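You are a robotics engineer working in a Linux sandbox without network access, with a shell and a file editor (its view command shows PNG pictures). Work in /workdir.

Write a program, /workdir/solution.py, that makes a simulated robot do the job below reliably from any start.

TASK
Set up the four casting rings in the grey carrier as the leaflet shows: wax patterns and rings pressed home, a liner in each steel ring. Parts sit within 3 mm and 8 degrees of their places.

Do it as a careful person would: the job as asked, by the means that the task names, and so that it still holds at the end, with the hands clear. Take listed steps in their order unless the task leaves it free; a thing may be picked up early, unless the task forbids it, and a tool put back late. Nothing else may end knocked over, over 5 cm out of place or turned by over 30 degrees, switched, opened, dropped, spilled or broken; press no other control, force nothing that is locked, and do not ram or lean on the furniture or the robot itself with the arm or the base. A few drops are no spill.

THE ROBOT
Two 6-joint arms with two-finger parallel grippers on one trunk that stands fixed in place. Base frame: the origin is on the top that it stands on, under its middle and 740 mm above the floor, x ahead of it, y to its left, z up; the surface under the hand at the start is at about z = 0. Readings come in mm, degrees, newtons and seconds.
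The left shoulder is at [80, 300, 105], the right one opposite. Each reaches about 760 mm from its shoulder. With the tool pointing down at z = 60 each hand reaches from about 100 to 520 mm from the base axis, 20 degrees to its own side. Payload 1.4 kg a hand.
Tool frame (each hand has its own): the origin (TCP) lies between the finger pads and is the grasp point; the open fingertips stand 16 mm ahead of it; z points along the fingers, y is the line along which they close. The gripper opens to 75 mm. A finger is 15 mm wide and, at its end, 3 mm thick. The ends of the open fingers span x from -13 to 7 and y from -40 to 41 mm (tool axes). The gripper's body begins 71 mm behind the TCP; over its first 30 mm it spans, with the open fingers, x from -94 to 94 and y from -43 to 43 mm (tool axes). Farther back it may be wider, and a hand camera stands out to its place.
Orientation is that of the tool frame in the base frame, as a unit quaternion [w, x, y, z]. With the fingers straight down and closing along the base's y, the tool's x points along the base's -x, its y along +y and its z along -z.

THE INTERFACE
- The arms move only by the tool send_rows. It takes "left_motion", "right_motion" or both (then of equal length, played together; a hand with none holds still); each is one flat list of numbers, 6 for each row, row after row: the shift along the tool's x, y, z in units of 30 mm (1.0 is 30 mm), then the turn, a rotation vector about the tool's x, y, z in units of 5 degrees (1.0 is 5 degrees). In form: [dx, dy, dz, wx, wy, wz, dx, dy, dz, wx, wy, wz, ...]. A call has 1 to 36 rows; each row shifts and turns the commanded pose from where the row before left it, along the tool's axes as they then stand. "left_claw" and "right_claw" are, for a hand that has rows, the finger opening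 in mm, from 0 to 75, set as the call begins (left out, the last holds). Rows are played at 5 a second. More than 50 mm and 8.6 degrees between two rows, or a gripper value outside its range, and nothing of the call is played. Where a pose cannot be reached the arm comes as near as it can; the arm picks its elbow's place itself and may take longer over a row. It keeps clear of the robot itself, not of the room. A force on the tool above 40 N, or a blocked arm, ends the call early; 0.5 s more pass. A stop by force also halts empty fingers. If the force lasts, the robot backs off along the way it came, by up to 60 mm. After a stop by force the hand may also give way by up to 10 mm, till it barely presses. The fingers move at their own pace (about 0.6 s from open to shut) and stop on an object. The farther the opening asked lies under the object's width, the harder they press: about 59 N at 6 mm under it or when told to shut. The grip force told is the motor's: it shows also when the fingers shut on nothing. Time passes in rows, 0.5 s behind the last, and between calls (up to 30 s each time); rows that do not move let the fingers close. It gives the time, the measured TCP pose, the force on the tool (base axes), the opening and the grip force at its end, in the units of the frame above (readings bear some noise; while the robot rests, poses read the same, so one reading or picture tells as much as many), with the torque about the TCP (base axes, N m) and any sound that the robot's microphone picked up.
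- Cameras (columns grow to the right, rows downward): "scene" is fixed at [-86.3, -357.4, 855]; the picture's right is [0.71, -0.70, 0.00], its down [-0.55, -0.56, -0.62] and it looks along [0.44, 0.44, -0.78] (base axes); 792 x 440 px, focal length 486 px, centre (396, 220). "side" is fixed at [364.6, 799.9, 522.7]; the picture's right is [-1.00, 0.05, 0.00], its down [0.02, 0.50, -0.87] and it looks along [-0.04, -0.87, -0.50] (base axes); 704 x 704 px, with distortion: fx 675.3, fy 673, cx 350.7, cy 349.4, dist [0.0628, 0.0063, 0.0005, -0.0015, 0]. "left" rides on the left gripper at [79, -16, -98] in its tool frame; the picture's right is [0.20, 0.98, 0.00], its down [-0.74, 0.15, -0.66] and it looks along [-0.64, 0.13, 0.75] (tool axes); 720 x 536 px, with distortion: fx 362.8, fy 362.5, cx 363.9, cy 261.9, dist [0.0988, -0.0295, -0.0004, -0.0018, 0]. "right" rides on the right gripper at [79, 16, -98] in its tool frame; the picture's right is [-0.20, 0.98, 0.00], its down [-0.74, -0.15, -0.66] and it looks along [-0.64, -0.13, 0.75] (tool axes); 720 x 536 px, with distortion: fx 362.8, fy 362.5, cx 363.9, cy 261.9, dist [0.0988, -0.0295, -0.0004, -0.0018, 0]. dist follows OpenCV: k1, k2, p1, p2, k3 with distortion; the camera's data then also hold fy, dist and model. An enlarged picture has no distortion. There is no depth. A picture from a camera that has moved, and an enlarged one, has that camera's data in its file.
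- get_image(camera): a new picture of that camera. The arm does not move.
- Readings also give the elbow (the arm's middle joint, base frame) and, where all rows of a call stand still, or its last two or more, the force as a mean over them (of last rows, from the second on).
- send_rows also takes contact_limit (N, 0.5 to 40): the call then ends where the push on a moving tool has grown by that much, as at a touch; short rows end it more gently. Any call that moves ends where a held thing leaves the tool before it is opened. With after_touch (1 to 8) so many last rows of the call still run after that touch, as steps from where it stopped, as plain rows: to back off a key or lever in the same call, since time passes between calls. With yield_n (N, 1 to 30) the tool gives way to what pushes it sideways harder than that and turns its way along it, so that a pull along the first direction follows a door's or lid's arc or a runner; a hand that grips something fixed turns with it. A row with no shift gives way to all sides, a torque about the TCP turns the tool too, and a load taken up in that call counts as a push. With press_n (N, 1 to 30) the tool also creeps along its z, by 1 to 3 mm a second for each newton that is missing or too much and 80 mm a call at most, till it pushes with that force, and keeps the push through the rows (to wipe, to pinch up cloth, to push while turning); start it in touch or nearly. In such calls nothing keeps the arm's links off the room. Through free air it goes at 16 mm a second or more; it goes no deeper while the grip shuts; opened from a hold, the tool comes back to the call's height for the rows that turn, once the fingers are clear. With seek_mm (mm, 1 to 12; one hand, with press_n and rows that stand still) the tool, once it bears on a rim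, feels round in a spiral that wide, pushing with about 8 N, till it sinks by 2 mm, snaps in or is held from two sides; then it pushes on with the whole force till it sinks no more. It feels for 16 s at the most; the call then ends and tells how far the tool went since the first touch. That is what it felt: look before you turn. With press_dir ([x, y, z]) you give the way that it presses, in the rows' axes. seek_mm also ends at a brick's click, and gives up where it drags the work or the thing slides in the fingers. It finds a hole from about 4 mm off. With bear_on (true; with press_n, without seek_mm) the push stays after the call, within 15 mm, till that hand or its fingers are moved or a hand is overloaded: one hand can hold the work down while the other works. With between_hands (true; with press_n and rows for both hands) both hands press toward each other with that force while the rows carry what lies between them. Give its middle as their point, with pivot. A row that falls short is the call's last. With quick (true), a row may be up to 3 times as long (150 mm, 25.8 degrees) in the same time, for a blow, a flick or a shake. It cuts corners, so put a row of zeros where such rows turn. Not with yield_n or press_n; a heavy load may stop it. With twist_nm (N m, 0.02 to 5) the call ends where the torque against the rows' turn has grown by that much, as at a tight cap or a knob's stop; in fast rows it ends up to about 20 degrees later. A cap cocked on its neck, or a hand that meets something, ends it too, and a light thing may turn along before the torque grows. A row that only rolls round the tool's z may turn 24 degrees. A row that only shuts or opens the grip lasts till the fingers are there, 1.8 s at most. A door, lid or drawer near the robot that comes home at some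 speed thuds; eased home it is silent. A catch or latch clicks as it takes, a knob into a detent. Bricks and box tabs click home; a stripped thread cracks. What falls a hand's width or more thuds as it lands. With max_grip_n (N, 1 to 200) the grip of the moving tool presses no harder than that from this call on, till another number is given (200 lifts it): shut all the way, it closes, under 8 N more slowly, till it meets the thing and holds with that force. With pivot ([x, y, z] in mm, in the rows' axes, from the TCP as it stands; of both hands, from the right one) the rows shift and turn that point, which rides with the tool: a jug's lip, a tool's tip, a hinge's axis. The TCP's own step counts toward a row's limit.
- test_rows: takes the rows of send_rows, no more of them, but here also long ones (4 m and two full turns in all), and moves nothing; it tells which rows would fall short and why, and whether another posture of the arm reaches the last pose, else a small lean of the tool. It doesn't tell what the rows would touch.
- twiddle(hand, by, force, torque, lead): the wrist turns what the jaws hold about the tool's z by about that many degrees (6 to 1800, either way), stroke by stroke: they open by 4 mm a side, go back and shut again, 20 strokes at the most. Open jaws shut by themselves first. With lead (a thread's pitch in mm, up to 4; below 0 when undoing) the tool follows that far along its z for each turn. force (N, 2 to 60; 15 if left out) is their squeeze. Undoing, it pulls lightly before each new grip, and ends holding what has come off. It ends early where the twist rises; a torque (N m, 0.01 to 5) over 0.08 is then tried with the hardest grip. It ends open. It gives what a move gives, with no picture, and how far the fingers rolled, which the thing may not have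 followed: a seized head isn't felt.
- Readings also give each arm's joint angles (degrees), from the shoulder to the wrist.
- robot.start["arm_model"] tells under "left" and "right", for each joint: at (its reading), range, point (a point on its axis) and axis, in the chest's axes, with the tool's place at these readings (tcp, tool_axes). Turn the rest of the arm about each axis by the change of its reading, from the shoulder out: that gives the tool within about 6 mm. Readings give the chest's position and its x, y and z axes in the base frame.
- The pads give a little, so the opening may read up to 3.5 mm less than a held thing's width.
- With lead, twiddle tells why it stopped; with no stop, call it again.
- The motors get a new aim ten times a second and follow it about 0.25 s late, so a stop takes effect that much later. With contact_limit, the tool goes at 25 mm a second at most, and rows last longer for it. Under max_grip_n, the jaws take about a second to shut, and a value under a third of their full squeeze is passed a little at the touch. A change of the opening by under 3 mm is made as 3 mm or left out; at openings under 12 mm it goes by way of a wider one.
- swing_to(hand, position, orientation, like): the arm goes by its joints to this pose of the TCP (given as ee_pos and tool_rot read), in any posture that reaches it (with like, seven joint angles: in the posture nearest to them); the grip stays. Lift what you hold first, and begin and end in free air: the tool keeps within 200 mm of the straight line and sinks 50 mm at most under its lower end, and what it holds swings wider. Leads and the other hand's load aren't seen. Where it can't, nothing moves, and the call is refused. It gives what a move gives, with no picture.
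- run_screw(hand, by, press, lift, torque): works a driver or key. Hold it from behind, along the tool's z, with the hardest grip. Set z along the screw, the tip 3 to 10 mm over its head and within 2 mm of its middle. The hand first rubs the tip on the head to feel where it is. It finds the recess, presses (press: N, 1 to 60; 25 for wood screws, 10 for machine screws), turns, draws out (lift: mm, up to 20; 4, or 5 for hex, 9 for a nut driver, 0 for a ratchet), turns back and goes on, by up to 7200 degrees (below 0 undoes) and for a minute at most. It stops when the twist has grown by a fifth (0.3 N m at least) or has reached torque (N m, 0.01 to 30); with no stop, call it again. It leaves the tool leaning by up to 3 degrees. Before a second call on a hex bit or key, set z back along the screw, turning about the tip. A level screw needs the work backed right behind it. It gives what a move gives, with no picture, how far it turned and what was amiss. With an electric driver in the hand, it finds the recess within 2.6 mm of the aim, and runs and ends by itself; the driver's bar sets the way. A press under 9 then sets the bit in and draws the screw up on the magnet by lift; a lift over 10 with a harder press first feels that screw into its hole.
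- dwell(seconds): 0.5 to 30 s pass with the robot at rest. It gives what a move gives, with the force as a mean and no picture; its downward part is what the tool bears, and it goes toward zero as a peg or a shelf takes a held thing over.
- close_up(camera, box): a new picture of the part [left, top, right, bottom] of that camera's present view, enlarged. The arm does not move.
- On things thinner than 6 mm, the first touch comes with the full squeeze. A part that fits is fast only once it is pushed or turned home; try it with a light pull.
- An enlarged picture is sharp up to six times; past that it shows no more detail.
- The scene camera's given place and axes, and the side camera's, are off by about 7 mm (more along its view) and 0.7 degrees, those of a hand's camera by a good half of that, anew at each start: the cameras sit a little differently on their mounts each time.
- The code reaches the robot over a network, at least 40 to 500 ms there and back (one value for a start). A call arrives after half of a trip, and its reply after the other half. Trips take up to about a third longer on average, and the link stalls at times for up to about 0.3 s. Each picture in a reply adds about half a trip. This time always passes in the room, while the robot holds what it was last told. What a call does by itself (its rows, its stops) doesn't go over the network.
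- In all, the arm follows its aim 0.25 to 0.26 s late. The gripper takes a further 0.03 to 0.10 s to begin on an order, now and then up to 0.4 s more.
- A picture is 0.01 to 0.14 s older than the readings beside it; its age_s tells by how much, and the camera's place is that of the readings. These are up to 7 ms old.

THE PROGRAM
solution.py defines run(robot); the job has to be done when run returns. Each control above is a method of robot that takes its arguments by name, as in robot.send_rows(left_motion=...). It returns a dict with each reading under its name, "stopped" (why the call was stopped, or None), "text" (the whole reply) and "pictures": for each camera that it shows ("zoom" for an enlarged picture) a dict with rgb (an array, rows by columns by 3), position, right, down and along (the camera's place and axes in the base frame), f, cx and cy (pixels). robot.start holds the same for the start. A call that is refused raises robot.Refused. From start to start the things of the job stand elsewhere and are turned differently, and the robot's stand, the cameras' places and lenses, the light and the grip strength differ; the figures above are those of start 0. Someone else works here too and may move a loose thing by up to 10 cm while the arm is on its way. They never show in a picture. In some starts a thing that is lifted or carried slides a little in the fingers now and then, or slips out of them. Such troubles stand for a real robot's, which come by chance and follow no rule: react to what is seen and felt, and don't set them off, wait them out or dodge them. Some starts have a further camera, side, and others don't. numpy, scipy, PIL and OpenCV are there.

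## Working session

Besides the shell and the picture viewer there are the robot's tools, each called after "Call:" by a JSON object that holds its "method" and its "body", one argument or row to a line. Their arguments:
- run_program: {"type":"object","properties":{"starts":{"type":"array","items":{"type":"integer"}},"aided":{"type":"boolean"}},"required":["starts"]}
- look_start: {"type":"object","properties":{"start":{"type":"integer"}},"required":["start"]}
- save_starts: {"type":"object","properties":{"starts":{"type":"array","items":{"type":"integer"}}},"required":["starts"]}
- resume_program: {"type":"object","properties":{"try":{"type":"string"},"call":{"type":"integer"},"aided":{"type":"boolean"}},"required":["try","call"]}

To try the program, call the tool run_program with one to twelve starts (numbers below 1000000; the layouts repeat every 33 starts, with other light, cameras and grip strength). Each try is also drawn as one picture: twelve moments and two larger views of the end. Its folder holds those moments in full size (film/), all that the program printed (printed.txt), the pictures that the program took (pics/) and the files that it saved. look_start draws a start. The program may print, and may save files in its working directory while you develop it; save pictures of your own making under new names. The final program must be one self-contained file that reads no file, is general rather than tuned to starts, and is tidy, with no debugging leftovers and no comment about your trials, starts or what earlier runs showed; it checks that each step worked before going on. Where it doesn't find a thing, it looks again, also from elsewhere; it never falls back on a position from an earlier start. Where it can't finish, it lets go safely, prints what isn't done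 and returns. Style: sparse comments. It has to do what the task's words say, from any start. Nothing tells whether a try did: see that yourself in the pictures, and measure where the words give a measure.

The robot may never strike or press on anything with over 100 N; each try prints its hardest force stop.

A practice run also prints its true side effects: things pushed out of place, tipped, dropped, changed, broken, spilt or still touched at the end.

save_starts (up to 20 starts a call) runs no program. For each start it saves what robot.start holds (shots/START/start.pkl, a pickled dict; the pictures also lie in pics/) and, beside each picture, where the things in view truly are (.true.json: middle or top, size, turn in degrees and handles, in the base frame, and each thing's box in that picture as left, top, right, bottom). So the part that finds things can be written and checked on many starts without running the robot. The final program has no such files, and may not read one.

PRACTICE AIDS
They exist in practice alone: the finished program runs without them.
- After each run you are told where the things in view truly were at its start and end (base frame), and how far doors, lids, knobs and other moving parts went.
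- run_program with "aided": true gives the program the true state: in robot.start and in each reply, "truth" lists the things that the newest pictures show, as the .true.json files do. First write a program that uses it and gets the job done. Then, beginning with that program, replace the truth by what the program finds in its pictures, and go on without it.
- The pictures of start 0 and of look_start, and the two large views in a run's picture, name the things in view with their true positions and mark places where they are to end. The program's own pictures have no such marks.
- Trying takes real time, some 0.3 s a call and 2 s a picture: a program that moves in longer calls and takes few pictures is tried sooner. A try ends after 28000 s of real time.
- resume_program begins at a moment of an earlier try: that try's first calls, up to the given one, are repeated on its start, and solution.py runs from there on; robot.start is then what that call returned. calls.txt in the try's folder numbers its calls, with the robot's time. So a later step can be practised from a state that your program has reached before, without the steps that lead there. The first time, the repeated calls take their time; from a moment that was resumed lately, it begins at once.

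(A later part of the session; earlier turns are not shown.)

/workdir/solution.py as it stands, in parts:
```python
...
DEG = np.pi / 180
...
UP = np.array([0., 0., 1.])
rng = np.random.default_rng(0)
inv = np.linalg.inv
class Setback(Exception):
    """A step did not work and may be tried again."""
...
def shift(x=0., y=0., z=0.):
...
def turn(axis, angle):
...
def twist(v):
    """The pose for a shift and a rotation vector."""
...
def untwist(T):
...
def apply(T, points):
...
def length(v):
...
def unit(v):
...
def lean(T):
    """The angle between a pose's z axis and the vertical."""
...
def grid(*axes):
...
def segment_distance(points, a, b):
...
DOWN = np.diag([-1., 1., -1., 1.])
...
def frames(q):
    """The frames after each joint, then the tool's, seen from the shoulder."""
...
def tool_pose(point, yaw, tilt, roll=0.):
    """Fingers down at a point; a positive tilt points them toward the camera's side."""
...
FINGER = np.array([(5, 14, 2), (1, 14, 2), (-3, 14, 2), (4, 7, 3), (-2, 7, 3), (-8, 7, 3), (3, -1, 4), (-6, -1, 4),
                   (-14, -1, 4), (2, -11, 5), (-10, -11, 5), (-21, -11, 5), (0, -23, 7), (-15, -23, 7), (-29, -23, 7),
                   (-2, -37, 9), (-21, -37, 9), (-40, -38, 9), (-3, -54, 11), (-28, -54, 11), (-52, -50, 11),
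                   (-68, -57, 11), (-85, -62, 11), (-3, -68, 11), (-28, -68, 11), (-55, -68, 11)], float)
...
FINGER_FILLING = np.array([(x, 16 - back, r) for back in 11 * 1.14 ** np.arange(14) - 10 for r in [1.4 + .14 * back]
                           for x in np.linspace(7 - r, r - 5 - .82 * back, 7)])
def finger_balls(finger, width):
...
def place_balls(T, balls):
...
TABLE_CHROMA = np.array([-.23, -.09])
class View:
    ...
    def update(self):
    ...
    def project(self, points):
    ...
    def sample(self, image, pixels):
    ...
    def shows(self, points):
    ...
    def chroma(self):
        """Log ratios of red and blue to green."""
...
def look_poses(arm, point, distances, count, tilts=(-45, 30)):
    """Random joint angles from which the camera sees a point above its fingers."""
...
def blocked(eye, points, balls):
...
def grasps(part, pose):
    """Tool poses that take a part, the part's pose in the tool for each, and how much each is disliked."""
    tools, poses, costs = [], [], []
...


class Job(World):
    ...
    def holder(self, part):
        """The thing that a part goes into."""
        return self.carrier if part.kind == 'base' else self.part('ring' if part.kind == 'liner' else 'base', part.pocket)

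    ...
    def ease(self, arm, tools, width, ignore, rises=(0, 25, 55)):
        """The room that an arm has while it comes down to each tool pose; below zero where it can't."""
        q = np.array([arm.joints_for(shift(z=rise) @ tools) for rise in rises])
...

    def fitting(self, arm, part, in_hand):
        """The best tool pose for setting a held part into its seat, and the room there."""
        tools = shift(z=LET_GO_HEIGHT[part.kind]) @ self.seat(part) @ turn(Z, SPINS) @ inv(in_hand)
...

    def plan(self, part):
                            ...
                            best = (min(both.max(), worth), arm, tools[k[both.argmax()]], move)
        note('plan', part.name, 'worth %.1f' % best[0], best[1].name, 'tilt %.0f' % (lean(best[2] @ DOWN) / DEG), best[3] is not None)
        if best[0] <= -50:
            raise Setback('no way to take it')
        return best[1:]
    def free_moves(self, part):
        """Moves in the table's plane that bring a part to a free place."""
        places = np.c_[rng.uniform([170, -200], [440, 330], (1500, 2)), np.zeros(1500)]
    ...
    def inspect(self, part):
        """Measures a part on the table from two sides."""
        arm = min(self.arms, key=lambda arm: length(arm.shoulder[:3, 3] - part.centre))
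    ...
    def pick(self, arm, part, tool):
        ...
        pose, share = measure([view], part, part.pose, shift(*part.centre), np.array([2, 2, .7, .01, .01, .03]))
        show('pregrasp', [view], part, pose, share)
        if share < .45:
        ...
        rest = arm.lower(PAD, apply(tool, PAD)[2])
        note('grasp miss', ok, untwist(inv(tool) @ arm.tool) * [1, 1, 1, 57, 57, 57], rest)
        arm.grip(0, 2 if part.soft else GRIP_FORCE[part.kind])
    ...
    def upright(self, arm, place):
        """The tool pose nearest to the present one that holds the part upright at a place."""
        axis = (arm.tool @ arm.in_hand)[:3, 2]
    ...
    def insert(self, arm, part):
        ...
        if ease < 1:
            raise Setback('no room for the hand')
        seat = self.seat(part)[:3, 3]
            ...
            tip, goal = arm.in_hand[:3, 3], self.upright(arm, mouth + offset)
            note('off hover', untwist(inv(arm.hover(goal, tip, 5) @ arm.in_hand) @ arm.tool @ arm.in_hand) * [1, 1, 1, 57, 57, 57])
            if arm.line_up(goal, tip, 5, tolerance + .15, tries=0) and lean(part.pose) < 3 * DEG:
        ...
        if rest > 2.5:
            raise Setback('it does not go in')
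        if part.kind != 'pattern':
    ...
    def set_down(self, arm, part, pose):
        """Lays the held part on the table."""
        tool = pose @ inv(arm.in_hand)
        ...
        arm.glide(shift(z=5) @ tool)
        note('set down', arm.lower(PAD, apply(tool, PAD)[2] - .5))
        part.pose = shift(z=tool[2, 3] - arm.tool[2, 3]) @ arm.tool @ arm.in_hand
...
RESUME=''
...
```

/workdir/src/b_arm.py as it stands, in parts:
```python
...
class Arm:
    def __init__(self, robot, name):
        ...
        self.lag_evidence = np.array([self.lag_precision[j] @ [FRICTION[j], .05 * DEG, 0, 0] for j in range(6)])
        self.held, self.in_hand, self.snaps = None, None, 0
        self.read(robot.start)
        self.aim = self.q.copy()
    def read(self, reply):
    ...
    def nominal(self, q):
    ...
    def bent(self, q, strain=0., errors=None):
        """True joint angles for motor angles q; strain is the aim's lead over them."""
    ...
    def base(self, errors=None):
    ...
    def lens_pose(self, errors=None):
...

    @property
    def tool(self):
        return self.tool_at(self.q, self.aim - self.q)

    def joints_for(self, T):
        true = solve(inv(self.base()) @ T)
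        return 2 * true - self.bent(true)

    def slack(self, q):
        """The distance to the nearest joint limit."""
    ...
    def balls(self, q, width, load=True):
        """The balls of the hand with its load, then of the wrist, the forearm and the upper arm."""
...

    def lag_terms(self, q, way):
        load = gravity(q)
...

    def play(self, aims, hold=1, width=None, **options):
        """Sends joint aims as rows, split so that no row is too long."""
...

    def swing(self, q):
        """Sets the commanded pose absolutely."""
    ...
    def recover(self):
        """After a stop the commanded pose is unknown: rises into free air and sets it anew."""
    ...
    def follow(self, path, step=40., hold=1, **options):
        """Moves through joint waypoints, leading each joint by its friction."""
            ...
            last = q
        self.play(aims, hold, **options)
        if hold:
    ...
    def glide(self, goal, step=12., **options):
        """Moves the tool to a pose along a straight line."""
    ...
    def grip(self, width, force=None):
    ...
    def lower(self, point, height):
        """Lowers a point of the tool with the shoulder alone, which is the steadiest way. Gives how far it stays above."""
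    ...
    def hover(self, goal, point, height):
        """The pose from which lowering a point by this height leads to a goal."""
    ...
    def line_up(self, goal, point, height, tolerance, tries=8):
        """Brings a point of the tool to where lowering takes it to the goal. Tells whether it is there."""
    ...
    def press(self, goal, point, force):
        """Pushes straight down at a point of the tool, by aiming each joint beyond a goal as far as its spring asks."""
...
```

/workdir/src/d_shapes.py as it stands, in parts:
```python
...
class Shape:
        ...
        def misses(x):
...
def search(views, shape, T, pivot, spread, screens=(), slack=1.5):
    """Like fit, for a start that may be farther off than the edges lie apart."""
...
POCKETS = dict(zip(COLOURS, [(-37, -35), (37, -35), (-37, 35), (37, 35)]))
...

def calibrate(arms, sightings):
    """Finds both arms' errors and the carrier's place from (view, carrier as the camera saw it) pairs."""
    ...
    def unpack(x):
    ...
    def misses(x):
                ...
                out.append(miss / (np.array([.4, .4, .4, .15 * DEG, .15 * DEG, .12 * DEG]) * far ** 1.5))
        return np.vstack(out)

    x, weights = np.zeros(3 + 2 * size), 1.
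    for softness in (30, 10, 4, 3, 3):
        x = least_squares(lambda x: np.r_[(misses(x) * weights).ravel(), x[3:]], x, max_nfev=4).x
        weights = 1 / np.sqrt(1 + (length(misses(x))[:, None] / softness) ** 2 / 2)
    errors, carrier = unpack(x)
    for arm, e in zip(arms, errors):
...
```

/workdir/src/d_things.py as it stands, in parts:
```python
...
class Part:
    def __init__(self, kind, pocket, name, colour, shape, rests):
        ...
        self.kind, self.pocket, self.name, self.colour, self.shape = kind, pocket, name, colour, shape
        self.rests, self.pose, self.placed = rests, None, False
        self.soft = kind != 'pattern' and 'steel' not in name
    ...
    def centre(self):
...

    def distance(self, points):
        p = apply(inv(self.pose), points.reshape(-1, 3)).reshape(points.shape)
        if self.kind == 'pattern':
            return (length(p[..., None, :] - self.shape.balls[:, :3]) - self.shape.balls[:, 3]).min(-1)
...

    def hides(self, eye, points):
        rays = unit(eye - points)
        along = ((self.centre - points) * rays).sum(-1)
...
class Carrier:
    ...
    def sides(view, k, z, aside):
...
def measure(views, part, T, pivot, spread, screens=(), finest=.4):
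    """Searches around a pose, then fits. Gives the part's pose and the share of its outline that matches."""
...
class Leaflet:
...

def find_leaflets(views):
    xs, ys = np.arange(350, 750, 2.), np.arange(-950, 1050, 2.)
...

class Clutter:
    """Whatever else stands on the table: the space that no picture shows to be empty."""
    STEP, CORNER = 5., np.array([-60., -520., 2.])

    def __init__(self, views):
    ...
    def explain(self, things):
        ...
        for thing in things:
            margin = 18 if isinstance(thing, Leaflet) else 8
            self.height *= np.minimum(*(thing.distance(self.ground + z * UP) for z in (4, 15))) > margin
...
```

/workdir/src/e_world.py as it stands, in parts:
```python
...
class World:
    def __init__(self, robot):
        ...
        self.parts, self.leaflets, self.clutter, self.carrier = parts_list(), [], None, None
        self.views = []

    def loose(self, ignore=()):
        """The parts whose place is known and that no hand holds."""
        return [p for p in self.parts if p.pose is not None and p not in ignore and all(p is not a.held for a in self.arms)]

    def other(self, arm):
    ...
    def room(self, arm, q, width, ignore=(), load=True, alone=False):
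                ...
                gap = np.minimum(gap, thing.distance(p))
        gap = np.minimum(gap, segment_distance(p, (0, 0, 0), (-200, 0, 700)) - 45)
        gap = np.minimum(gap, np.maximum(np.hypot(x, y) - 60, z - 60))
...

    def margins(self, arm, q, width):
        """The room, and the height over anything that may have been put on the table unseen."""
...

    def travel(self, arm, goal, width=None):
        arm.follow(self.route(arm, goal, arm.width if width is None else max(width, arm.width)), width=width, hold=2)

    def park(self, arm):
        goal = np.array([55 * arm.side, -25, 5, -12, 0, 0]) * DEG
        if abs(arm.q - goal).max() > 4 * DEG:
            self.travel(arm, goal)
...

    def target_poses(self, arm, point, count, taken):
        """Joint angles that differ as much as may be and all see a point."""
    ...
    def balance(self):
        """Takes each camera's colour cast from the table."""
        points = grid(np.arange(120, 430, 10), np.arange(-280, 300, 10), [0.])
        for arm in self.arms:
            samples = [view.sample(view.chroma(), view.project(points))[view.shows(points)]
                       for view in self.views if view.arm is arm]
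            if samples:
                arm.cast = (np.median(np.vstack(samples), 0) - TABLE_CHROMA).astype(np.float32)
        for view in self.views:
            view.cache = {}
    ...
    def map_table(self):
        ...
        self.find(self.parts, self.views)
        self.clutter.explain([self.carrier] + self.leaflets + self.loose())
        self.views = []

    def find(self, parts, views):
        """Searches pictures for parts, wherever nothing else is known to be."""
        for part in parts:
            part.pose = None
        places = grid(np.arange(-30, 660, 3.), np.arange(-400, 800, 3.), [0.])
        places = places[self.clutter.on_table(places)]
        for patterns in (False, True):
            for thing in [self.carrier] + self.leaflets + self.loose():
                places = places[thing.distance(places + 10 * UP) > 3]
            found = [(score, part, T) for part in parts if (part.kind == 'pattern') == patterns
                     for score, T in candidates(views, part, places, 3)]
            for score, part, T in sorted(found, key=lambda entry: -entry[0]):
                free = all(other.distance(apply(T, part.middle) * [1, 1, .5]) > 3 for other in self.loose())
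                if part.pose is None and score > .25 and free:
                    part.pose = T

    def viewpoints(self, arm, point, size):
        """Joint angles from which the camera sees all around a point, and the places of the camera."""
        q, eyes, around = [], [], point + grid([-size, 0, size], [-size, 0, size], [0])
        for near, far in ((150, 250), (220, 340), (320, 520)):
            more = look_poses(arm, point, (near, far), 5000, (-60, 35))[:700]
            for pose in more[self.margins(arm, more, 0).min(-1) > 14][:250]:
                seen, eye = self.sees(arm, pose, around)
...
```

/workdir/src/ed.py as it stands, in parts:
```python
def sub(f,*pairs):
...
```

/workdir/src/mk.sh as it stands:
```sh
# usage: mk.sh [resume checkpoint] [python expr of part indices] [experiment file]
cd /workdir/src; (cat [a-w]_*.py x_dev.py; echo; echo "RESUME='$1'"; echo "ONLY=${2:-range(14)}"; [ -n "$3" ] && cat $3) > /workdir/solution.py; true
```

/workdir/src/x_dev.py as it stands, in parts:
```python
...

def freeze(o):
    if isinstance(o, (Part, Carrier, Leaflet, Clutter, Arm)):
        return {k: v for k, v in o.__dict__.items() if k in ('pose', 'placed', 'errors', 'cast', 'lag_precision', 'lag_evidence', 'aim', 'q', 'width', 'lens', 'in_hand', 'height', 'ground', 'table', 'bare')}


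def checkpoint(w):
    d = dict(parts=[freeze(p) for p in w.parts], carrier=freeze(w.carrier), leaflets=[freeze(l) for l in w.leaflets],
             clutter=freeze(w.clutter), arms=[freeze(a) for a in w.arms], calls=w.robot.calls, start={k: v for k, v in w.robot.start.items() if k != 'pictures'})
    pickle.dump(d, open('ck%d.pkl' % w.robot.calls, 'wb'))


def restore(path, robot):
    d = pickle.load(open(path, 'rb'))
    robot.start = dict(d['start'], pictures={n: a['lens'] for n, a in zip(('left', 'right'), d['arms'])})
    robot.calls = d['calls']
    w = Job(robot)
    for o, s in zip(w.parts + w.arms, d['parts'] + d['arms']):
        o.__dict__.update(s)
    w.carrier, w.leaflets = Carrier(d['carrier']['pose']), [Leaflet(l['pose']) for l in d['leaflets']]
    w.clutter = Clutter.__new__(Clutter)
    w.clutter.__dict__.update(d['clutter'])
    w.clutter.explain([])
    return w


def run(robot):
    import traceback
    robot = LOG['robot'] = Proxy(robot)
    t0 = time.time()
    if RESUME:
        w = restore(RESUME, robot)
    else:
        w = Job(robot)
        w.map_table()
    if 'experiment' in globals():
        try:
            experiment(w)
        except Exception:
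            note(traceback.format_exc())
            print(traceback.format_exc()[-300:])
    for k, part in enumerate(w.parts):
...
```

View /workdir/m1.png

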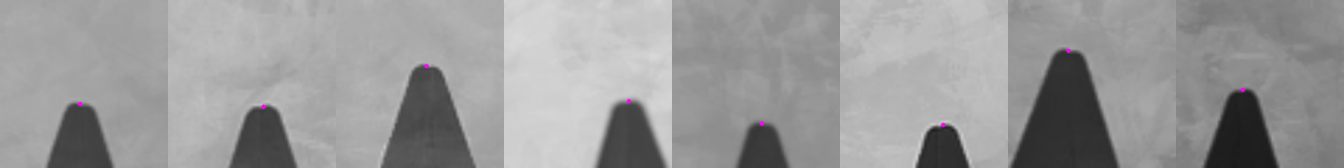

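```bash
cd /workdir; cp -r src src_bak1; cat > /tmp/e1.py <<'E'
exec(open('/workdir/src/ed.py').read())
# ---- arm
sub('b_arm.py', '''        self.held, self.in_hand, self.snaps = None, None, 0
''', '''        self.held, self.in_hand, self.taken_at, self.fingertip = None, None, None, None
        self.snaps, self.shyness = 0, 0
''')
cut('b_arm.py', "    def play(self, aims", "    def swing(self, q):", '''    def play(self, aims, hold=1, width=None, test=False, **options):
        """Sends joint aims as rows, split so that no row is too long."""
        path = [self.aim]
        for aim in list(aims) + [aims[-1]] * hold:
            aim = np.clip(aim, self.low + .2 * DEG, self.high - .2 * DEG)
            for count in itertools.count(1):
                q = np.linspace(path[-1], aim, count + 1)
                steps = self.steps(q)
                if length(steps[:, :3]).max() < 45 and length(steps[:, 3:]).max() < 8.2 * DEG:
                    break
            path += list(q[1:])
        if width is not None:
            options[self.name + '_claw'] = float(width)
        for i in range(0, len(path) - 1, 36):
            q = np.array(path[i:i + 37])
            rows = {self.name + '_motion': (self.steps(q) / np.repeat([30, 5 * DEG], 3)).ravel().tolist()}
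            if test and 'fall short' in self.robot.test_rows(**rows)['text']:
                note('refused', self.robot.last['text'][:200], q[0] / DEG, q[-1] / DEG)
                self.shyness += 10
                raise Setback('the arm cannot go there')
            reply = self.robot.send_rows(**rows, **options)
            self.read(reply)
            self.aim = q[-1]
            if reply['stopped'] or 'out of reach' in reply['text']:
                note('short', [l for l in reply['text'].split('\\n') if not l.startswith(('left_', 'right_', 'chest', 'clock'))], self.q / DEG, self.aim / DEG)
                self.recover()
                raise Setback(reply['stopped'] or 'the arm fell short')
            if self.held and self.width < 3:
                raise Setback('it slipped from the fingers')

    def steps(self, q):
        T = self.nominal(q)
        return untwist(inv(T[:-1]) @ T[1:])

''')
sub('b_arm.py', "self.play(aims, hold, **options)", "self.play(aims, hold, test=True, **options)",
'''    def lag_terms(self''', '''    def body_gap(self, q, balls):
        """The distance from the arm's balls to the zones that the controller keeps around the trunk and the arms' roots."""
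        p, r = balls[..., :3], balls[..., 3]
        shoulder, elbow = ((self.base() @ f)[..., None, :3, 3] for f in frames(self.bent(q))[1:3])
        near, far = (segment_distance(p, (60, y, 0), (60, y, 90)) - 75 for y in (300 * self.side, -300 * self.side))
        own = np.minimum(near, segment_distance(p, shoulder, elbow) - 58)
        trunk = np.minimum.reduce([far, segment_distance(p, (0, 0, 0), (-200, 0, 700)) - 45,
                                   segment_distance(p, (0, 0, 0), (0, 0, 60)) - 68])
        return np.minimum((own - r)[..., :-10].min(-1), (trunk - r)[..., :-3].min(-1)) - self.shyness

    def lag_terms(self''')
# ---- calibration
sub('d_shapes.py', '''def calibrate(arms, sightings):''', '''def fingertip(arm):
    """The point of the shut fingers that stands out farthest in the arm's pictures."""
    return np.array([6.3, -.5 * arm.side, 14.7])


def find_fingertip(views):
    """The ray from the camera to the tip of the shut fingers, which stays put in all whole pictures."""
    view = views[0]
    guess = apply(inv(view.arm.mount), fingertip(view.arm))
    left, top = (guess[:2] / guess[2] * view.f + view.centre - 35).astype(int)
    patch = np.percentile([v.rgb[top:top + 70, left:left + 70, 1] for v in views], 65, 0)
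    patch = cv2.resize(patch, None, fx=4, fy=4)
    blobs = ndimage.label(patch < np.percentile(patch, [4, 60]).mean())[0]
    rows, columns = np.nonzero(blobs == np.bincount(blobs[-1], minlength=2)[1:].argmax() + 1)
    if not len(rows) or rows.min() == 0:
        return None
    pixel = np.array([columns[rows < rows.min() + 16].mean(), rows.min()]) / 4 - .375 + [left, top]
    return (pixel - view.centre) / view.f


def calibrate(arms, sightings):''',
'''        return np.vstack(out)

    x, weights''', '''        return np.vstack(out)

    def fingertip_misses(x):
        return np.ravel([(p[:2] - p[2] * arm.fingertip) / .3 for arm, e in zip(arms, unpack(x)[0])
                         if arm.fingertip is not None for p in [apply(inv(arm.lens_pose(e)), fingertip(arm))]])

    x, weights''',
"np.r_[(misses(x) * weights).ravel(), x[3:]]", "np.r_[(misses(x) * weights).ravel(), fingertip_misses(x), x[3:]]")
# ---- things
cut('d_things.py', "def find_leaflets(views):", "class Clutter:", '''def footprint_scores(views, poses, inside, outside):
    """For each pose of a footprint, how well the table is covered inside it and bare outside."""
    low, high = poses[:, :2, 3].min(0) - 240, poses[:, :2, 3].max(0) + 240
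    xs, ys = (np.arange(a, b, 2.) for a, b in zip(low, high))
    empty, seen = emptiness(views, grid(xs, ys, [0.]))
    covered = (np.clip(1 - 6 * empty / (seen + .1), -1, 1) * (seen > 0)).reshape(len(xs), -1)
    return sum(sign * ndimage.map_coordinates(covered, ((apply(poses, point)[:, :2] - low) / 2).T, order=0)
               for points, sign in ((inside, 1), (outside, -1)) for point in points)


def find_leaflets(views):
    half = Leaflet.WIDTH / 2
    inside = np.vstack([grid([3, 30], np.linspace(3 - half, half - 3, 12), [0]),
                        grid([10, 20, 40], [3 - half, half - 3], [0])])
    outside = np.vstack([grid([-3, -8], np.linspace(-half, half, 12), [0]),
                         grid([10, 20, 40], [-3 - half, half + 3], [0])])
    x, y, yaw = grid(np.arange(420, 620, 3), np.arange(-700, 750, 4), np.arange(-15, 16) * DEG).T
    poses, leaflets = shift(x, y) @ turn(Z, yaw), []
    scores = footprint_scores(views, poses, inside, outside)
    while scores.max() > 15:
        k = scores.argmax()
        leaflets.append(Leaflet(poses[k]))
        scores[abs(y - y[k]) < Leaflet.WIDTH] = 0
    return leaflets


def track_carrier(views, last):
    """The carrier's rough pose, somewhere around its last one."""
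    x, y, yaw = grid(np.arange(-130, 131, 2.5), np.arange(-130, 131, 2.5), np.arange(-30, 31, 2) * DEG).T
    poses, along = shift(x, y) @ last @ turn(Z, yaw), np.linspace(-58, 58, 9)
    inside, outside = (np.vstack([grid([-75 - gap, 75 + gap], along, [0]), grid(along, [-73 - gap, 73 + gap], [0])])
                       for gap in (-2, 4))
    scores = footprint_scores(views, poses, inside, outside)
    return poses[scores > scores.max() - 1.5].mean(0)[:2, 3], yaw[scores > scores.max() - 1.5].mean()


''')
cut('d_things.py', "    return poses[scores > scores.max() - 1.5]", "\n\n\nclass Clutter", '''    x, y, yaw = (v[scores > scores.max() - 1.5].mean() for v in (x, y, yaw))
    return shift(x, y) @ last @ turn(Z, yaw)''')
sub('d_things.py', "self.rests, self.pose, self.placed = rests, None, False", "self.rests, self.pose, self.trouble = rests, None, 'what it goes into is not ready'\n        self.placed = self.snapped = self.done = False",
"margin = 18 if isinstance(thing, Leaflet) else 8", "margin = 8 if isinstance(thing, Part) else 18",
'''    def hides(self, eye, points):
        rays = unit(eye - points)''', '''    def is_gone(self, views):
        """Whether pictures show bare table where the part was."""
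        if self.kind == 'pattern':
            points = apply(self.pose, grid([-3, 0, 3], [-3, 0, 3], [21, 31]))
        else:
            points = apply(self.pose @ turn(Z, np.arange(6) * np.pi / 3), grid([self.shape.radius - 4], [0], [4, 13]))
        empty, seen = emptiness(views, points.reshape(-1, 3))
        return empty.sum() > .8 * seen.sum()

    def hides(self, eye, points):
        rays = unit(eye - points)''')
# ---- world
cut('e_world.py', "        gap = np.minimum(gap, segment_distance(p, (0, 0, 0), (-200", "    def margins(", '''        gap, other = np.minimum((gap - r)[..., :-3].min(-1), arm.body_gap(q, balls)), self.other(arm)
        return gap if alone else np.minimum(gap, self.apart(balls, other, other.q) - 15 - arm.shyness)

''')
cut('e_world.py', "    def travel(self", "    def park(", '''    def travel(self, arm, goal, width=None):
        if np.isnan(goal).any():
            raise Setback('out of reach')
        arm.follow(self.route(arm, goal, arm.width if width is None else max(width, arm.width)), width=width, hold=2)

''')
sub('e_world.py', '''            self.views = []
            for arm in self.arms:
                self.tour(arm, self.survey_poses(arm, 10 if arm.side > 0 else 7))
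                self.park(arm)
            self.balance()
''', '''            self.survey()
            self.balance()
''', '''    def target_poses(''', '''    def survey(self):
        self.views = []
        for arm in self.arms:
            self.tour(arm, self.survey_poses(arm, 10 if arm.side > 0 else 7))
            self.park(arm)

    def target_poses(''',
'''        """Takes each camera's colour cast from the table."""
''', '''        """Takes each camera's colour cast from the table, and where it sees its own fingertips."""
''', '''            samples = [view.sample(view.chroma(), view.project(points))[view.shows(points)]
                       for view in self.views if view.arm is arm]
            if samples:
                arm.cast = (np.median(np.vstack(samples), 0) - TABLE_CHROMA).astype(np.float32)
''', '''            views = [view for view in self.views if view.arm is arm]
            if views:
                samples = [view.sample(view.chroma(), view.project(points))[view.shows(points)] for view in views]
                arm.cast = (np.median(np.vstack(samples), 0) - TABLE_CHROMA).astype(np.float32)
                arm.fingertip = find_fingertip(views)
''', '''        self.clutter.explain([self.carrier] + self.leaflets + self.loose())
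        self.views = []
''', '''        self.clutter.explain([self.carrier] + self.leaflets + self.loose())

    def remap(self):
        """Looks over the table again, for the carrier and for the parts that are not where they were."""
        for arm in self.arms:
            self.park(arm)
        self.survey()
        rough = track_carrier(self.views, self.carrier.pose)
        self.move_carrier(rough)
        near = sorted(self.views, key=lambda view: length(view.eye - rough[:3, 3]) + 1e3 * ~view.shows(rough[:3, 3]))
        pose, share = search(near[:5], self.carrier.shape, rough, rough, [2, 2, .01, 1e-4, 1e-4, .02], self.loose())
        note('carrier', rough[:2, 3], pose[:2, 3], share)
        self.move_carrier(pose)
        lost = [part for part in self.parts if not part.placed and (part.pose is None or part.is_gone(self.views))]
        self.clutter = Clutter(self.views)
        self.find(lost, self.views)
        note('found', [(p.name, None if p.pose is None else p.centre) for p in lost])
        self.clutter.explain([self.carrier] + self.leaflets + self.loose())

    def move_carrier(self, pose):
        for part in self.parts:
            if part.placed:
                part.pose = pose @ inv(self.carrier.pose) @ part.pose
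        self.carrier.pose = pose
''')
cut('e_world.py', "    def viewpoints(", None, '''    def viewpoints(self, arm, point, size, subject):
        """Joint angles from which the camera sees around a point, the rays to the camera, and how good each view is."""
        q, eyes, around = [], [], point + grid([-size, 0, size], [-size, 0, size], [0])
        for near, far in ((150, 250), (220, 340), (320, 520)):
            more = look_poses(arm, point, (near, far), 5000, (-60, 35))[:700]
            for pose in more[self.margins(arm, more, 0).min(-1) > 14][:250]:
                seen, eye = self.sees(arm, pose, around)
                if seen.sum() > 7:
                    q, eyes = q + [pose], eyes + [eye]
            if len(q) > 25:
                break
        if not q:
            raise Setback('it cannot be seen')
        eyes = np.array(eyes)
        rays = around + unit(eyes[:, None] - around) * np.arange(20, 260, 9.)[:, None, None, None]
        hidden = np.any([thing.distance(rays) < 2 for thing in self.leaflets + self.loose(subject) + [self.clutter]], (0, 1))
        return np.array(q), eyes, -length(eyes - point) / 600 - 1.5 * hidden.mean(-1)

    def two_sides(self, point, size, subject):
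        """Brings a camera to two places from which it sees a point well, and yields its arm at each."""
        arm = min(self.arms, key=lambda arm: length(arm.shoulder[:3, 3] - point))
        self.park(self.other(arm))
        q, eyes, worth = self.viewpoints(arm, point, size, subject)
        rays = unit(eyes - point)
        first = (worth + rays[:, 2] - length(q - arm.q) / 15).argmax()
        second = (worth + length(np.cross(rays, rays[first])) + .6 * rays[:, 2] - length(q - q[first]) / 12).argmax()
        for k in (first, second):
            self.travel(arm, q[k], 0)
            yield arm
''')
E
python3 /tmp/e1.py
cat > src/f_job.py <<'E'


# ---------------------------------------------------------------- planning

PAD = np.array([0., 0., 9.])
SPINS = np.arange(0, 360, 10) * DEG
# The height in a part's own frame at which it is gripped.
GRIP = {'base': 15.5, 'pattern': 32, 'ring': 36, 'liner': 48}
# Heights over the table: a part's foot once home, the mouth that it enters, its foot on arrival and when let go.
SEAT = {'base': 8.4, 'pattern': 20.1, 'ring': 13.9, 'liner': 13.9}
MOUTH = {'base': 14, 'pattern': 30.4, 'ring': 25.4, 'liner': 67.9}
ARRIVAL = {'base': 40, 'pattern': 56, 'ring': 72, 'liner': 88}
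RELEASE = {'base': 8.4, 'pattern': 23.6, 'ring': 17, 'liner': 30}


def opening(part):
    return min(75, 2 * part.shape.radius + 18)


def grasps(part, pose):
    """Tool poses that take a part, the part's pose in the tool for each, and how much each is disliked."""
    pad = np.array([-3., 0, 12]) if part.kind == 'pattern' else PAD
    if lean(pose) < 40 * DEG:
        tilts = {'base': (0, 15, 30), 'pattern': (0, 20, 40), 'ring': (0, 15, 30, 45), 'liner': (0, 15, 30)}[part.kind]
        yaws, tilts = grid(SPINS, np.unique(np.outer([-1, 1], tilts))).T
        tools = tool_pose(apply(pose, GRIP[part.kind] * UP), yaws, tilts * DEG) @ shift(*-pad)
        return tools, inv(tools) @ pose, abs(tilts) / 5
    if part.kind == 'pattern':
        ends, tilts = pose[None], (-45, -30, -15, 0, 15, 30, 34, 38, 42, 46)
    else:
        ends, tilts = np.array([pose, pose @ shift(z=part.shape.height) @ turn(X, np.pi)]), (0, 15, 30, 34, 38, 42, 46)
    end, way, tilt, roll = grid(range(len(ends)), (1, -1), tilts, (0, -15, 15)).T
    ends, points = ends[end], apply(ends[end], GRIP[part.kind] * UP)
    yaws = np.arctan2(way * ends[:, 1, 2], way * ends[:, 0, 2])
    tools = tool_pose(points, yaws, way * tilt * DEG, roll * DEG) @ shift(*-pad)
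    if part.kind == 'pattern':
        tips = place_balls(tools, finger_balls(FINGER, opening(part) - 8))
        tools[:, 2, 3] += np.maximum(points[:, 2] - 14, 0) + .7 - (tips[..., 2] - tips[..., 3]).min(-1)
    return tools, inv(tools) @ ends, 9. * (roll != 0)


def pressing_width(part):
    """The opening at which the fingertips bear on a part's crowns or on either side of its rim."""
    if part.kind == 'pattern':
        return 12 * (part.shape.radius > 11)
    inner, outer = part.shape.solids[0, :2]
    return inner + outer - (5 if part.kind == 'liner' else 3)


class Planner(World):
    def holder(self, part):
        """The thing that a part goes into."""
        kind = 'ring' if part.kind == 'liner' else 'base'
        return self.carrier if part.kind == 'base' else next(p for p in self.parts if (p.kind, p.pocket) == (kind, part.pocket))

    def seat(self, part):
        return shift(*apply(self.carrier.pose, (*POCKETS[part.pocket], 0))[:2], SEAT[part.kind])

    def ease(self, arm, tools, width, ignore, rises=(0, 25, 55)):
        """The room that an arm has while it comes down to each tool pose; below zero where it can't."""
        q = np.array([arm.joints_for(shift(z=rise) @ tools) for rise in rises])
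        ease = np.minimum((arm.slack(q).min(0) / DEG - 3) * 2, 15)
        for poses in q:
            if (ease > 0).any():
                ease[ease > 0] = np.minimum(ease[ease > 0], self.room(arm, poses[ease > 0], width, ignore, False, True))
        return np.where(ease > 0, ease, -99)

    def fitting(self, arm, part, in_hand):
        """The best tool pose for setting a held part into its seat, and the room there."""
        tools = shift(*self.seat(part)[:2, 3], RELEASE[part.kind]) @ turn(Z, SPINS) @ inv(in_hand)
        ease = self.ease(arm, tools, 2 * part.shape.radius + 10, [part, self.holder(part)], (0, 30, 65))
        k = (ease - 2 * abs(np.nan_to_num(arm.joints_for(tools)[:, 4]))).argmax()
        return tools[k], ease[k]

    def pressing(self, part):
        """The arm, the tool pose and the point of the tool for pressing on a part in its seat."""
        yaws, tilts = grid(SPINS, [0, -12, 12, -25, 25]).T
        tips = np.c_[1 - 4.5 * np.sign(tilts), 0 * tilts, 16 + 0 * tilts]
        tools = tool_pose(apply(self.seat(part), part.shape.height * UP), yaws, tilts * DEG) @ shift(*-tips.T)
        inside = [p for p in self.parts if p.pocket == part.pocket]
        worth = np.array([self.ease(arm, tools, pressing_width(part), inside, (-5, 30)) - abs(tilts) / 3
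                          - length(np.nan_to_num(arm.joints_for(tools)) * [1, 0, 0, 0, 0, 2]) for arm in self.arms])
        if worth.max() < -50:
            raise Setback('no room to press on it')
        side, k = np.unravel_index(worth.argmax(), worth.shape)
        return self.arms[side], tools[k], tips[k]

    def plan(self, part, aside=False):
        """The arm and the grasp for a part, and a move on the table that must come first, if any."""
        known = {}

        def fitting_ease(arm, in_hand):
            key = arm.name, *np.round(in_hand[:3, 2] * 20), *np.round(inv(in_hand)[2, 3:])
            if key not in known:
                known[key] = self.fitting(arm, part, in_hand)[1] if in_hand[2, 2] < -.45 else -99
            return known[key]

        def direct(pose, most=np.inf):
            tools, holds, costs = grasps(part, pose)
            options = []
            for arm in self.arms:
                ease = np.array([fitting_ease(arm, hold) if cost < most else -99 for hold, cost in zip(holds, costs)], float)
                ease[ease > 0] = np.minimum(ease[ease > 0], self.ease(arm, tools[ease > 0], opening(part), [part]))
                worth = np.where(ease > 2.5, ease - costs, -99)
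                options.append((worth.max(), arm, tools[worth.argmax()], holds[worth.argmax()]))
            return max(options, key=lambda option: option[0])

        worth, *choice = (-99,) if aside else direct(part.pose)
        best = (worth + 5, *choice, None)
        if best[0] < 11:
            tools, holds, costs = grasps(part, part.pose)
            takes = [(arm, self.ease(arm, tools, opening(part), [part])) for arm in self.arms]
            for move in self.free_moves(part):
                worth = direct(move @ part.pose, 8)[0]
                worth = max(worth, -12)
                for arm, ease in takes:
                    k = np.flatnonzero((ease > 1) & (np.minimum(ease - costs, 20) + worth - 15 > best[0]))
                    both = np.minimum(ease[k], self.ease(arm, move @ tools[k], opening(part), [part])) - costs[k]
                    if len(k) and both.max() + worth - 15 > best[0]:
                        best = (both.max() + worth - 15, arm, tools[k[both.argmax()]], holds[k[both.argmax()]], move)
        if best[0] < -50:
            raise Setback('no way to take it')
        note('plan', part.name, 'worth %.1f' % best[0], best[1].name, 'tilt %.0f' % (lean(best[2] @ DOWN) / DEG), 'roll %.0f' % (np.arcsin(best[2][2, 1]) / DEG), best[4] is not None)
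        return best[1:]

    def free_moves(self, part):
        """Moves in the table's plane that bring a part to a free place."""
        places = np.c_[rng.uniform([170, -200], [440, 330], (3000, 2)), np.zeros(3000)]
        places[:, 1] += max(0, self.carrier.pose[1, 3] - 200)
        things = [self.carrier, self.clutter] + self.leaflets + self.loose([part])
        room = np.min([thing.distance(places + z * UP) for thing in things for z in (10, 30)], 0)
        places = places[(room > part.shape.radius + 28) & self.clutter.on_table(places)][:240]
        moves = shift(*places.T) @ turn(Z, rng.uniform(0, 2 * np.pi, len(places))) @ shift(*-part.centre[:2])
        return moves @ shift(z=-max(0, part.underside - 2))


# ---------------------------------------------------------------- the job

class Job(Planner):
    def inspect(self, part):
        """Measures a part on the table from two sides."""
        views = [self.look(arm, part.centre, part.frame) for arm in self.two_sides(part.centre, 22, [part])]
        tilt = .25 if part.kind == 'pattern' else .02
        for doubt in (1, 3):
            pose, share = measure(views, part, part.pose, shift(*part.centre),
                                  np.array([4, 4, 2, tilt, tilt, .2]) * doubt, self.loose([part]), 1.)
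            show('inspect', views, part, pose, share, apply(pose, part.middle), lean(pose) / DEG)
            if share > .5:
                part.pose = pose
                return
        part.pose = None
        raise Setback('it is not where it was')

    def pick(self, arm, part, tool):
        self.park(self.other(arm))
        self.travel(arm, arm.joints_for(shift(z=55) @ tool), opening(part))
        view = self.look(arm, part.centre, part.frame)
        pose, share = measure([view], part, part.pose, shift(*part.centre), np.array([2, 2, .7, .01, .01, .03]),
                              self.loose([part]))
        show('pregrasp', [view], part, pose, share)
        if share < .4:
            raise Setback('it has moved')
        tool = shift(*(apply(pose, part.middle) - part.centre) * [1, 1, part.kind != 'pattern']) @ tool
        part.pose = pose
        ok = arm.line_up(tool, PAD, 7, 1.)
        rest = arm.lower(PAD, apply(tool, PAD)[2])
        note('grasp miss', ok, untwist(inv(tool) @ arm.tool) * [1, 1, 1, 57, 57, 57], rest)
        if rest > 5:
            raise Setback('the fingers met something')
        arm.grip(0, 2 if part.soft else 14 if part.kind == 'pattern' else 30)
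        arm.play([arm.aim], hold=2)
        note('width', arm.width, 2 * part.shape.radius)
        if not .7 * part.shape.radius < arm.width < 2 * part.shape.radius + 6:
            raise Setback('the grip missed it')
        arm.held, arm.in_hand, arm.taken_at = part, inv(arm.tool) @ part.pose, arm.tool
        arm.in_hand[1, 3] -= apply(arm.in_hand, GRIP[part.kind] * UP)[1]
        arm.glide(shift(z=55) @ arm.tool)
        self.feel(arm)

    def in_fingers(self, arm, views, tool, spread):
        """Measures the held part, which may have slid in the fingers."""
        part = arm.held
        if part.soft:
            across = np.r_[arm.in_hand[1, :2], 0, 0]
            part.squash = np.eye(4) - np.outer(across, across) * max(0, 1 - (arm.width + 1.3) / 2 / part.shape.radius)
        found = []
        for doubt in ([1, 1, 1, 1, 1, 1], [3, 1, 3, 2, 5, 2]):
            found.append(measure(views, part, tool @ arm.in_hand, tool @ shift(*PAD), spread * doubt, self.loose()))
            if found[-1][1] > .6:
                break
        pose, share = max(found, key=lambda pair: pair[1])
        show('held', views, part, pose, share, untwist(inv(tool @ shift(*PAD)) @ pose @ inv(arm.in_hand) @ shift(*PAD)) * [1, 1, 1, 57, 57, 57], screens=self.loose())
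        if share < .4:
            raise Setback('it cannot be made out in the fingers')
        arm.in_hand, part.pose = inv(tool) @ pose, pose

    def feel(self, arm):
        view = self.look(arm, apply(arm.tool @ arm.in_hand, arm.held.middle), 45)
        self.in_fingers(arm, [view], arm.tool, np.array([2, 2, 2, .15, .1, .15] if arm.held.kind == 'pattern' else
                                                        [2, 1, 2, .03, .1, .03]))

    def anchored(self, arm, part, height):
        """A picture of a part's place, its camera set right by the thing that the part goes into; None if that is not seen."""
        holder, mouth = self.holder(part), np.r_[self.seat(part)[:2, 3], MOUTH[part.kind]]
        view = self.look(arm, mouth + height * UP, 62 if part.kind == 'base' else 48)
        screens, tilt = self.loose([holder]) + [self.carrier] * (part.kind != 'base'), .003 if part.kind == 'base' else .015
        if arm.held or self.other(arm).held:
            screens.append(part)
        found = []
        for doubt in (1, 3):
            spread = np.array([2, 2, 2, tilt, tilt, .005]) * doubt
            found.append(search([view], holder.shape, holder.pose, shift(*mouth), spread, screens, 1 + .5 * doubt))
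            if found[-1][1] > .55:
                break
        pose, share = max(found, key=lambda pair: pair[1])
        view.offset = apply(pose @ inv(holder.pose), mouth) - mouth
        show('anchor', [view], holder, pose, share, view.offset, screens=screens)
        view.pose = shift(*-view.offset) @ view.pose
        return view if share > .4 else None

    def call_witness(self, arm, part):
        """Brings the other hand's camera to where it sees the part's place from the side. Gives its arm, or None."""
        other, mouth = self.other(arm), np.r_[self.seat(part)[:2, 3], MOUTH[part.kind]]
        try:
            q, eyes, worth = self.viewpoints(other, mouth, 14, [p for p in self.parts if p.pocket == part.pocket])
            rays = unit(mouth - eyes)
            worth += length(np.cross(rays, unit(mouth - (arm.tool @ arm.lens_pose())[:3, 3]))) - 1.5 * abs(rays[:, 2] + .55)
            hand = np.vstack([place_balls(arm.tool, finger_balls(FINGER_FILLING, arm.width)),
                              arm.balls(arm.q, arm.width, load=False)]) + [0, 0, 0, 2]
            foot = mouth + grid([-.8, 0, .8], [-.8, 0, .8], [0, 1]) * [part.shape.radius, part.shape.radius, 18]
            worth -= [2 * blocked(eye, foot, hand).mean() for eye in eyes]
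            for rise in (-30, 65):
                worth[~(self.apart(other.balls(q, 0), arm, arm.joints_for(shift(z=rise) @ arm.tool)) > 35)] = -9
            if worth.max() > -8:
                self.travel(other, q[worth.argmax()], 0)
                note('witness', eyes[worth.argmax()] - mouth, worth.max())
                return other
        except Setback:
            pass
        return None

    def sight(self, arm, witness, height=5):
        """Measures the held part against its place. Gives the shift from the pictures to the arm's reckoning."""
        part = arm.held
        part.pose = arm.tool @ arm.in_hand
        views = [self.anchored(each, part, height) for each in (arm, witness) if each]
        if not views[0]:
            self.in_doubt = True
            raise Setback('its place is not where it was')
        self.in_fingers(arm, [view for view in views if view], shift(*-views[0].offset) @ arm.tool,
                        np.array([1.5, 1.5, 1.5, .02, .04, .02]))
        return views[0].offset

    def upright(self, arm, place):
        """The tool pose nearest to the present one that holds the part upright at a place."""
        axis = (arm.tool @ arm.in_hand)[:3, 2]
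        tool = twist(np.r_[0, 0, 0, unit(np.cross(axis, UP)) * np.arccos(min(axis[2], 1))]) @ arm.tool
        return shift(*place - (tool @ arm.in_hand)[:3, 3]) @ tool

    def enter(self, arm, witness):
        """Lines the held part up over its place and lowers it in. Gives the last sighting's shift, or None."""
        part = arm.held
        mouth = np.r_[self.seat(part)[:2, 3], MOUTH[part.kind]]
        tolerance = .45 if part.kind in ('base', 'liner') else .7
        for _ in range(5):
            offset = self.sight(arm, witness)
            foot, goal = arm.in_hand[:3, 3], self.upright(arm, mouth + offset)
            note('off hover', untwist(inv(arm.hover(goal, foot, 4.5) @ arm.in_hand) @ arm.tool @ arm.in_hand) * [1, 1, 1, 57, 57, 57])
            if arm.line_up(goal, foot, 4.5, tolerance + .15, tries=0) and lean(part.pose) < 3 * DEG:
                break
            arm.line_up(goal, foot, 4.5, tolerance)
        depth = mouth[2] - RELEASE['pattern'] if part.kind == 'pattern' else 5
        rest = arm.lower(foot, mouth[2] + offset[2] - depth)
        note('lowered', rest, apply(arm.tool, foot) - offset - mouth)
        if rest < 2.5:
            offset = self.sight(arm, witness)
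            miss = part.pose[:3, 3] - mouth
            note('seen at', miss, lean(part.pose) / DEG)
            if miss[2] < 3 - depth and length(miss[:2]) < 3.5:
                return offset
        arm.glide(shift(z=depth + 4 - rest) @ arm.tool)
        return None

    def insert(self, arm):
        part = arm.held
        tool, ease = self.fitting(arm, part, arm.in_hand)
        note('fitting', ease, 'tilt %.0f' % (lean(tool @ DOWN) / DEG))
        if ease < 1:
            raise Setback('no room for the hand')
        x, y = self.seat(part)[:2, 3]
        self.travel(arm, arm.joints_for(shift(z=ARRIVAL[part.kind] - RELEASE[part.kind]) @ tool))
        offset = self.sight(arm, None, 15)
        if part.kind == 'ring':
            arm.glide(self.upright(arm, offset + [x, y, ARRIVAL['ring'] - 8]))
        arm.glide(arm.hover(self.upright(arm, offset + [x, y, MOUTH[part.kind]]), arm.in_hand[:3, 3], 6))
        witness = self.call_witness(arm, part) if part.kind != 'base' else None
        for _ in range(5):
            offset = self.enter(arm, witness)
            if offset is not None:
                break
        else:
            raise Setback('it does not go in')
        if part.kind in ('ring', 'liner'):
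            arm.glide(self.upright(arm, offset + [x, y, RELEASE[part.kind]]), step=6)
        part.pose, part.placed = shift(*-offset) @ arm.tool @ arm.in_hand, True
        self.let_go(arm)

    def let_go(self, arm):
        if arm.held:
            arm.held.squash, arm.held = np.eye(4), None
        arm.grip(min(75, arm.width + 13), 200)
        arm.glide(shift(z=60) @ arm.tool)

    def set_down(self, arm, tool):
        """Lays the held part on the table."""
        part = arm.held
        self.travel(arm, arm.joints_for(shift(z=55) @ tool))
        arm.glide(shift(z=5) @ tool)
        note('set down', arm.lower(PAD, apply(tool, PAD)[2]))
        part.pose = shift(z=tool[2, 3] - arm.tool[2, 3]) @ arm.tool @ arm.in_hand
        self.let_go(arm)

    def review(self, views, part, doubt=1):
        """Measures a part that was put in its place. Tells whether it stands there."""
        seat, views = self.seat(part), [view for view in views if view]
        if not views:
            return False
        screens, pivot = self.loose([part]) + [self.carrier], shift(*seat[:2, 3], MOUTH[part.kind] - 4)
        spread = np.array([.7, .7, 1.5, .04, .04, .001]) * doubt
        pose, share = max((search(views, part.shape, start, pivot, spread, screens, 1.) for start in (seat, part.pose)),
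                          key=lambda pair: pair[1])
        miss = pose[:3, 3] - seat[:3, 3]
        show('review', views, part, pose, share, miss, lean(pose) / DEG, screens=screens)
        if share < .45:
            return False
        part.pose, part.seen = pose, True
        return length(miss[:2]) < 3 and miss[2] < RELEASE[part.kind] - SEAT[part.kind] + 4 and lean(pose) < 12 * DEG

    def examine(self, part):
        """Looks at a part's place from two sides. A part that is not in it counts as loose again."""
        mouth = np.r_[self.seat(part)[:2, 3], MOUTH[part.kind]]
        inside = [p for p in self.parts if p.pocket == part.pocket]
        views = [self.anchored(arm, part, 12) for arm in self.two_sides(mouth, 20, inside)]
        if not any(views):
            self.in_doubt = True
            raise Setback('its place is not where it was')
        part.seen = False
        if not any(self.review(views, part, doubt) for doubt in (1, 4)) and not part.snapped:
            part.pose, part.placed = part.pose if part.seen else None, False
            raise Setback('it does not stand in its place')

    def is_home(self, part):
        if part.kind in ('pattern', 'ring'):
            return part.snapped and (part.kind == 'pattern' or lean(part.pose) < 3 * DEG)
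        return lean(part.pose) < 2.7 * DEG and part.pose[2, 3] < SEAT[part.kind] + 1.8

    def secure(self, part):
        """Checks a part in its place from above, and presses on it until it is home."""
        arm, tool, tip = self.pressing(part)
        seat = self.seat(part)
        self.park(self.other(arm))
        self.travel(arm, arm.joints_for(shift(z=16 + part.pose[2, 3] - seat[2, 3]) @ tool), pressing_width(part))
        view = self.anchored(arm, part, 12)
        if not self.review([view], part):
            self.examine(part)
            raise Setback('it needed another look')
        if not self.is_home(part):
            top = part.shape.height * UP
            goal = shift(*apply(part.pose, top) + view.offset - apply(seat, top)) @ tool
            arm.line_up(goal, tip, 4, .6)
            note('touch', arm.lower(tip, apply(goal, tip)[2] + .5), apply(arm.tool, tip) - apply(goal, tip))
            if part.kind in ('base', 'liner') or part.snapped:
                arm.press(shift(*view.offset) @ tool, tip, 4 if part.kind == 'liner' else 10)
            else:
                snaps = arm.snaps
                for force in (9, 17, 25, 33):
                    arm.press(shift(z=min(apply(arm.tool, tip)[2] - apply(goal, tip)[2], 0) - 1.5) @ goal, tip, force)
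                    part.snapped = arm.snaps > snaps
                    if part.snapped:
                        break
            arm.glide(shift(z=18) @ goal)
            if not (self.review([self.anchored(arm, part, 12)], part) and self.is_home(part)):
                raise Setback('it did not go home')
        part.pose, part.done = seat, True
        arm.glide(shift(z=30) @ arm.tool)

    def carry(self, part, aside=False):
        """Takes a part to its place, or to a free spot from where it can be taken better."""
        self.inspect(part)
        arm, tool, hold, move = self.plan(part, aside)
        part.pose = tool @ hold
        self.pick(arm, part, tool)
        if move is None:
            self.insert(arm)
        else:
            self.set_down(arm, move @ arm.taken_at)

    def install(self, part):
        if part.pose is None or self.in_doubt:
            self.in_doubt = False
            self.remap()
        if part.pose is None:
            part.pose, part.placed = self.seat(part), True
            self.examine(part)
        for _ in range(3):
            if not part.placed:
                self.carry(part)
        if not part.placed:
            raise Setback('it cannot be taken the right way')
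        self.secure(part)

    def free_hands(self):
        """Puts back what a hand holds and lifts the hands clear."""
        for arm in sorted(self.arms * 3, key=lambda arm: not arm.held):
            try:
                if arm.held and arm.width < 3:
                    arm.held.pose, arm.held.squash, arm.held = None, np.eye(4), None
                if arm.held:
                    arm.glide(shift(z=np.clip(95 - (arm.tool @ arm.in_hand)[2, 3], 5, 70)) @ arm.tool)
                    self.set_down(arm, arm.taken_at)
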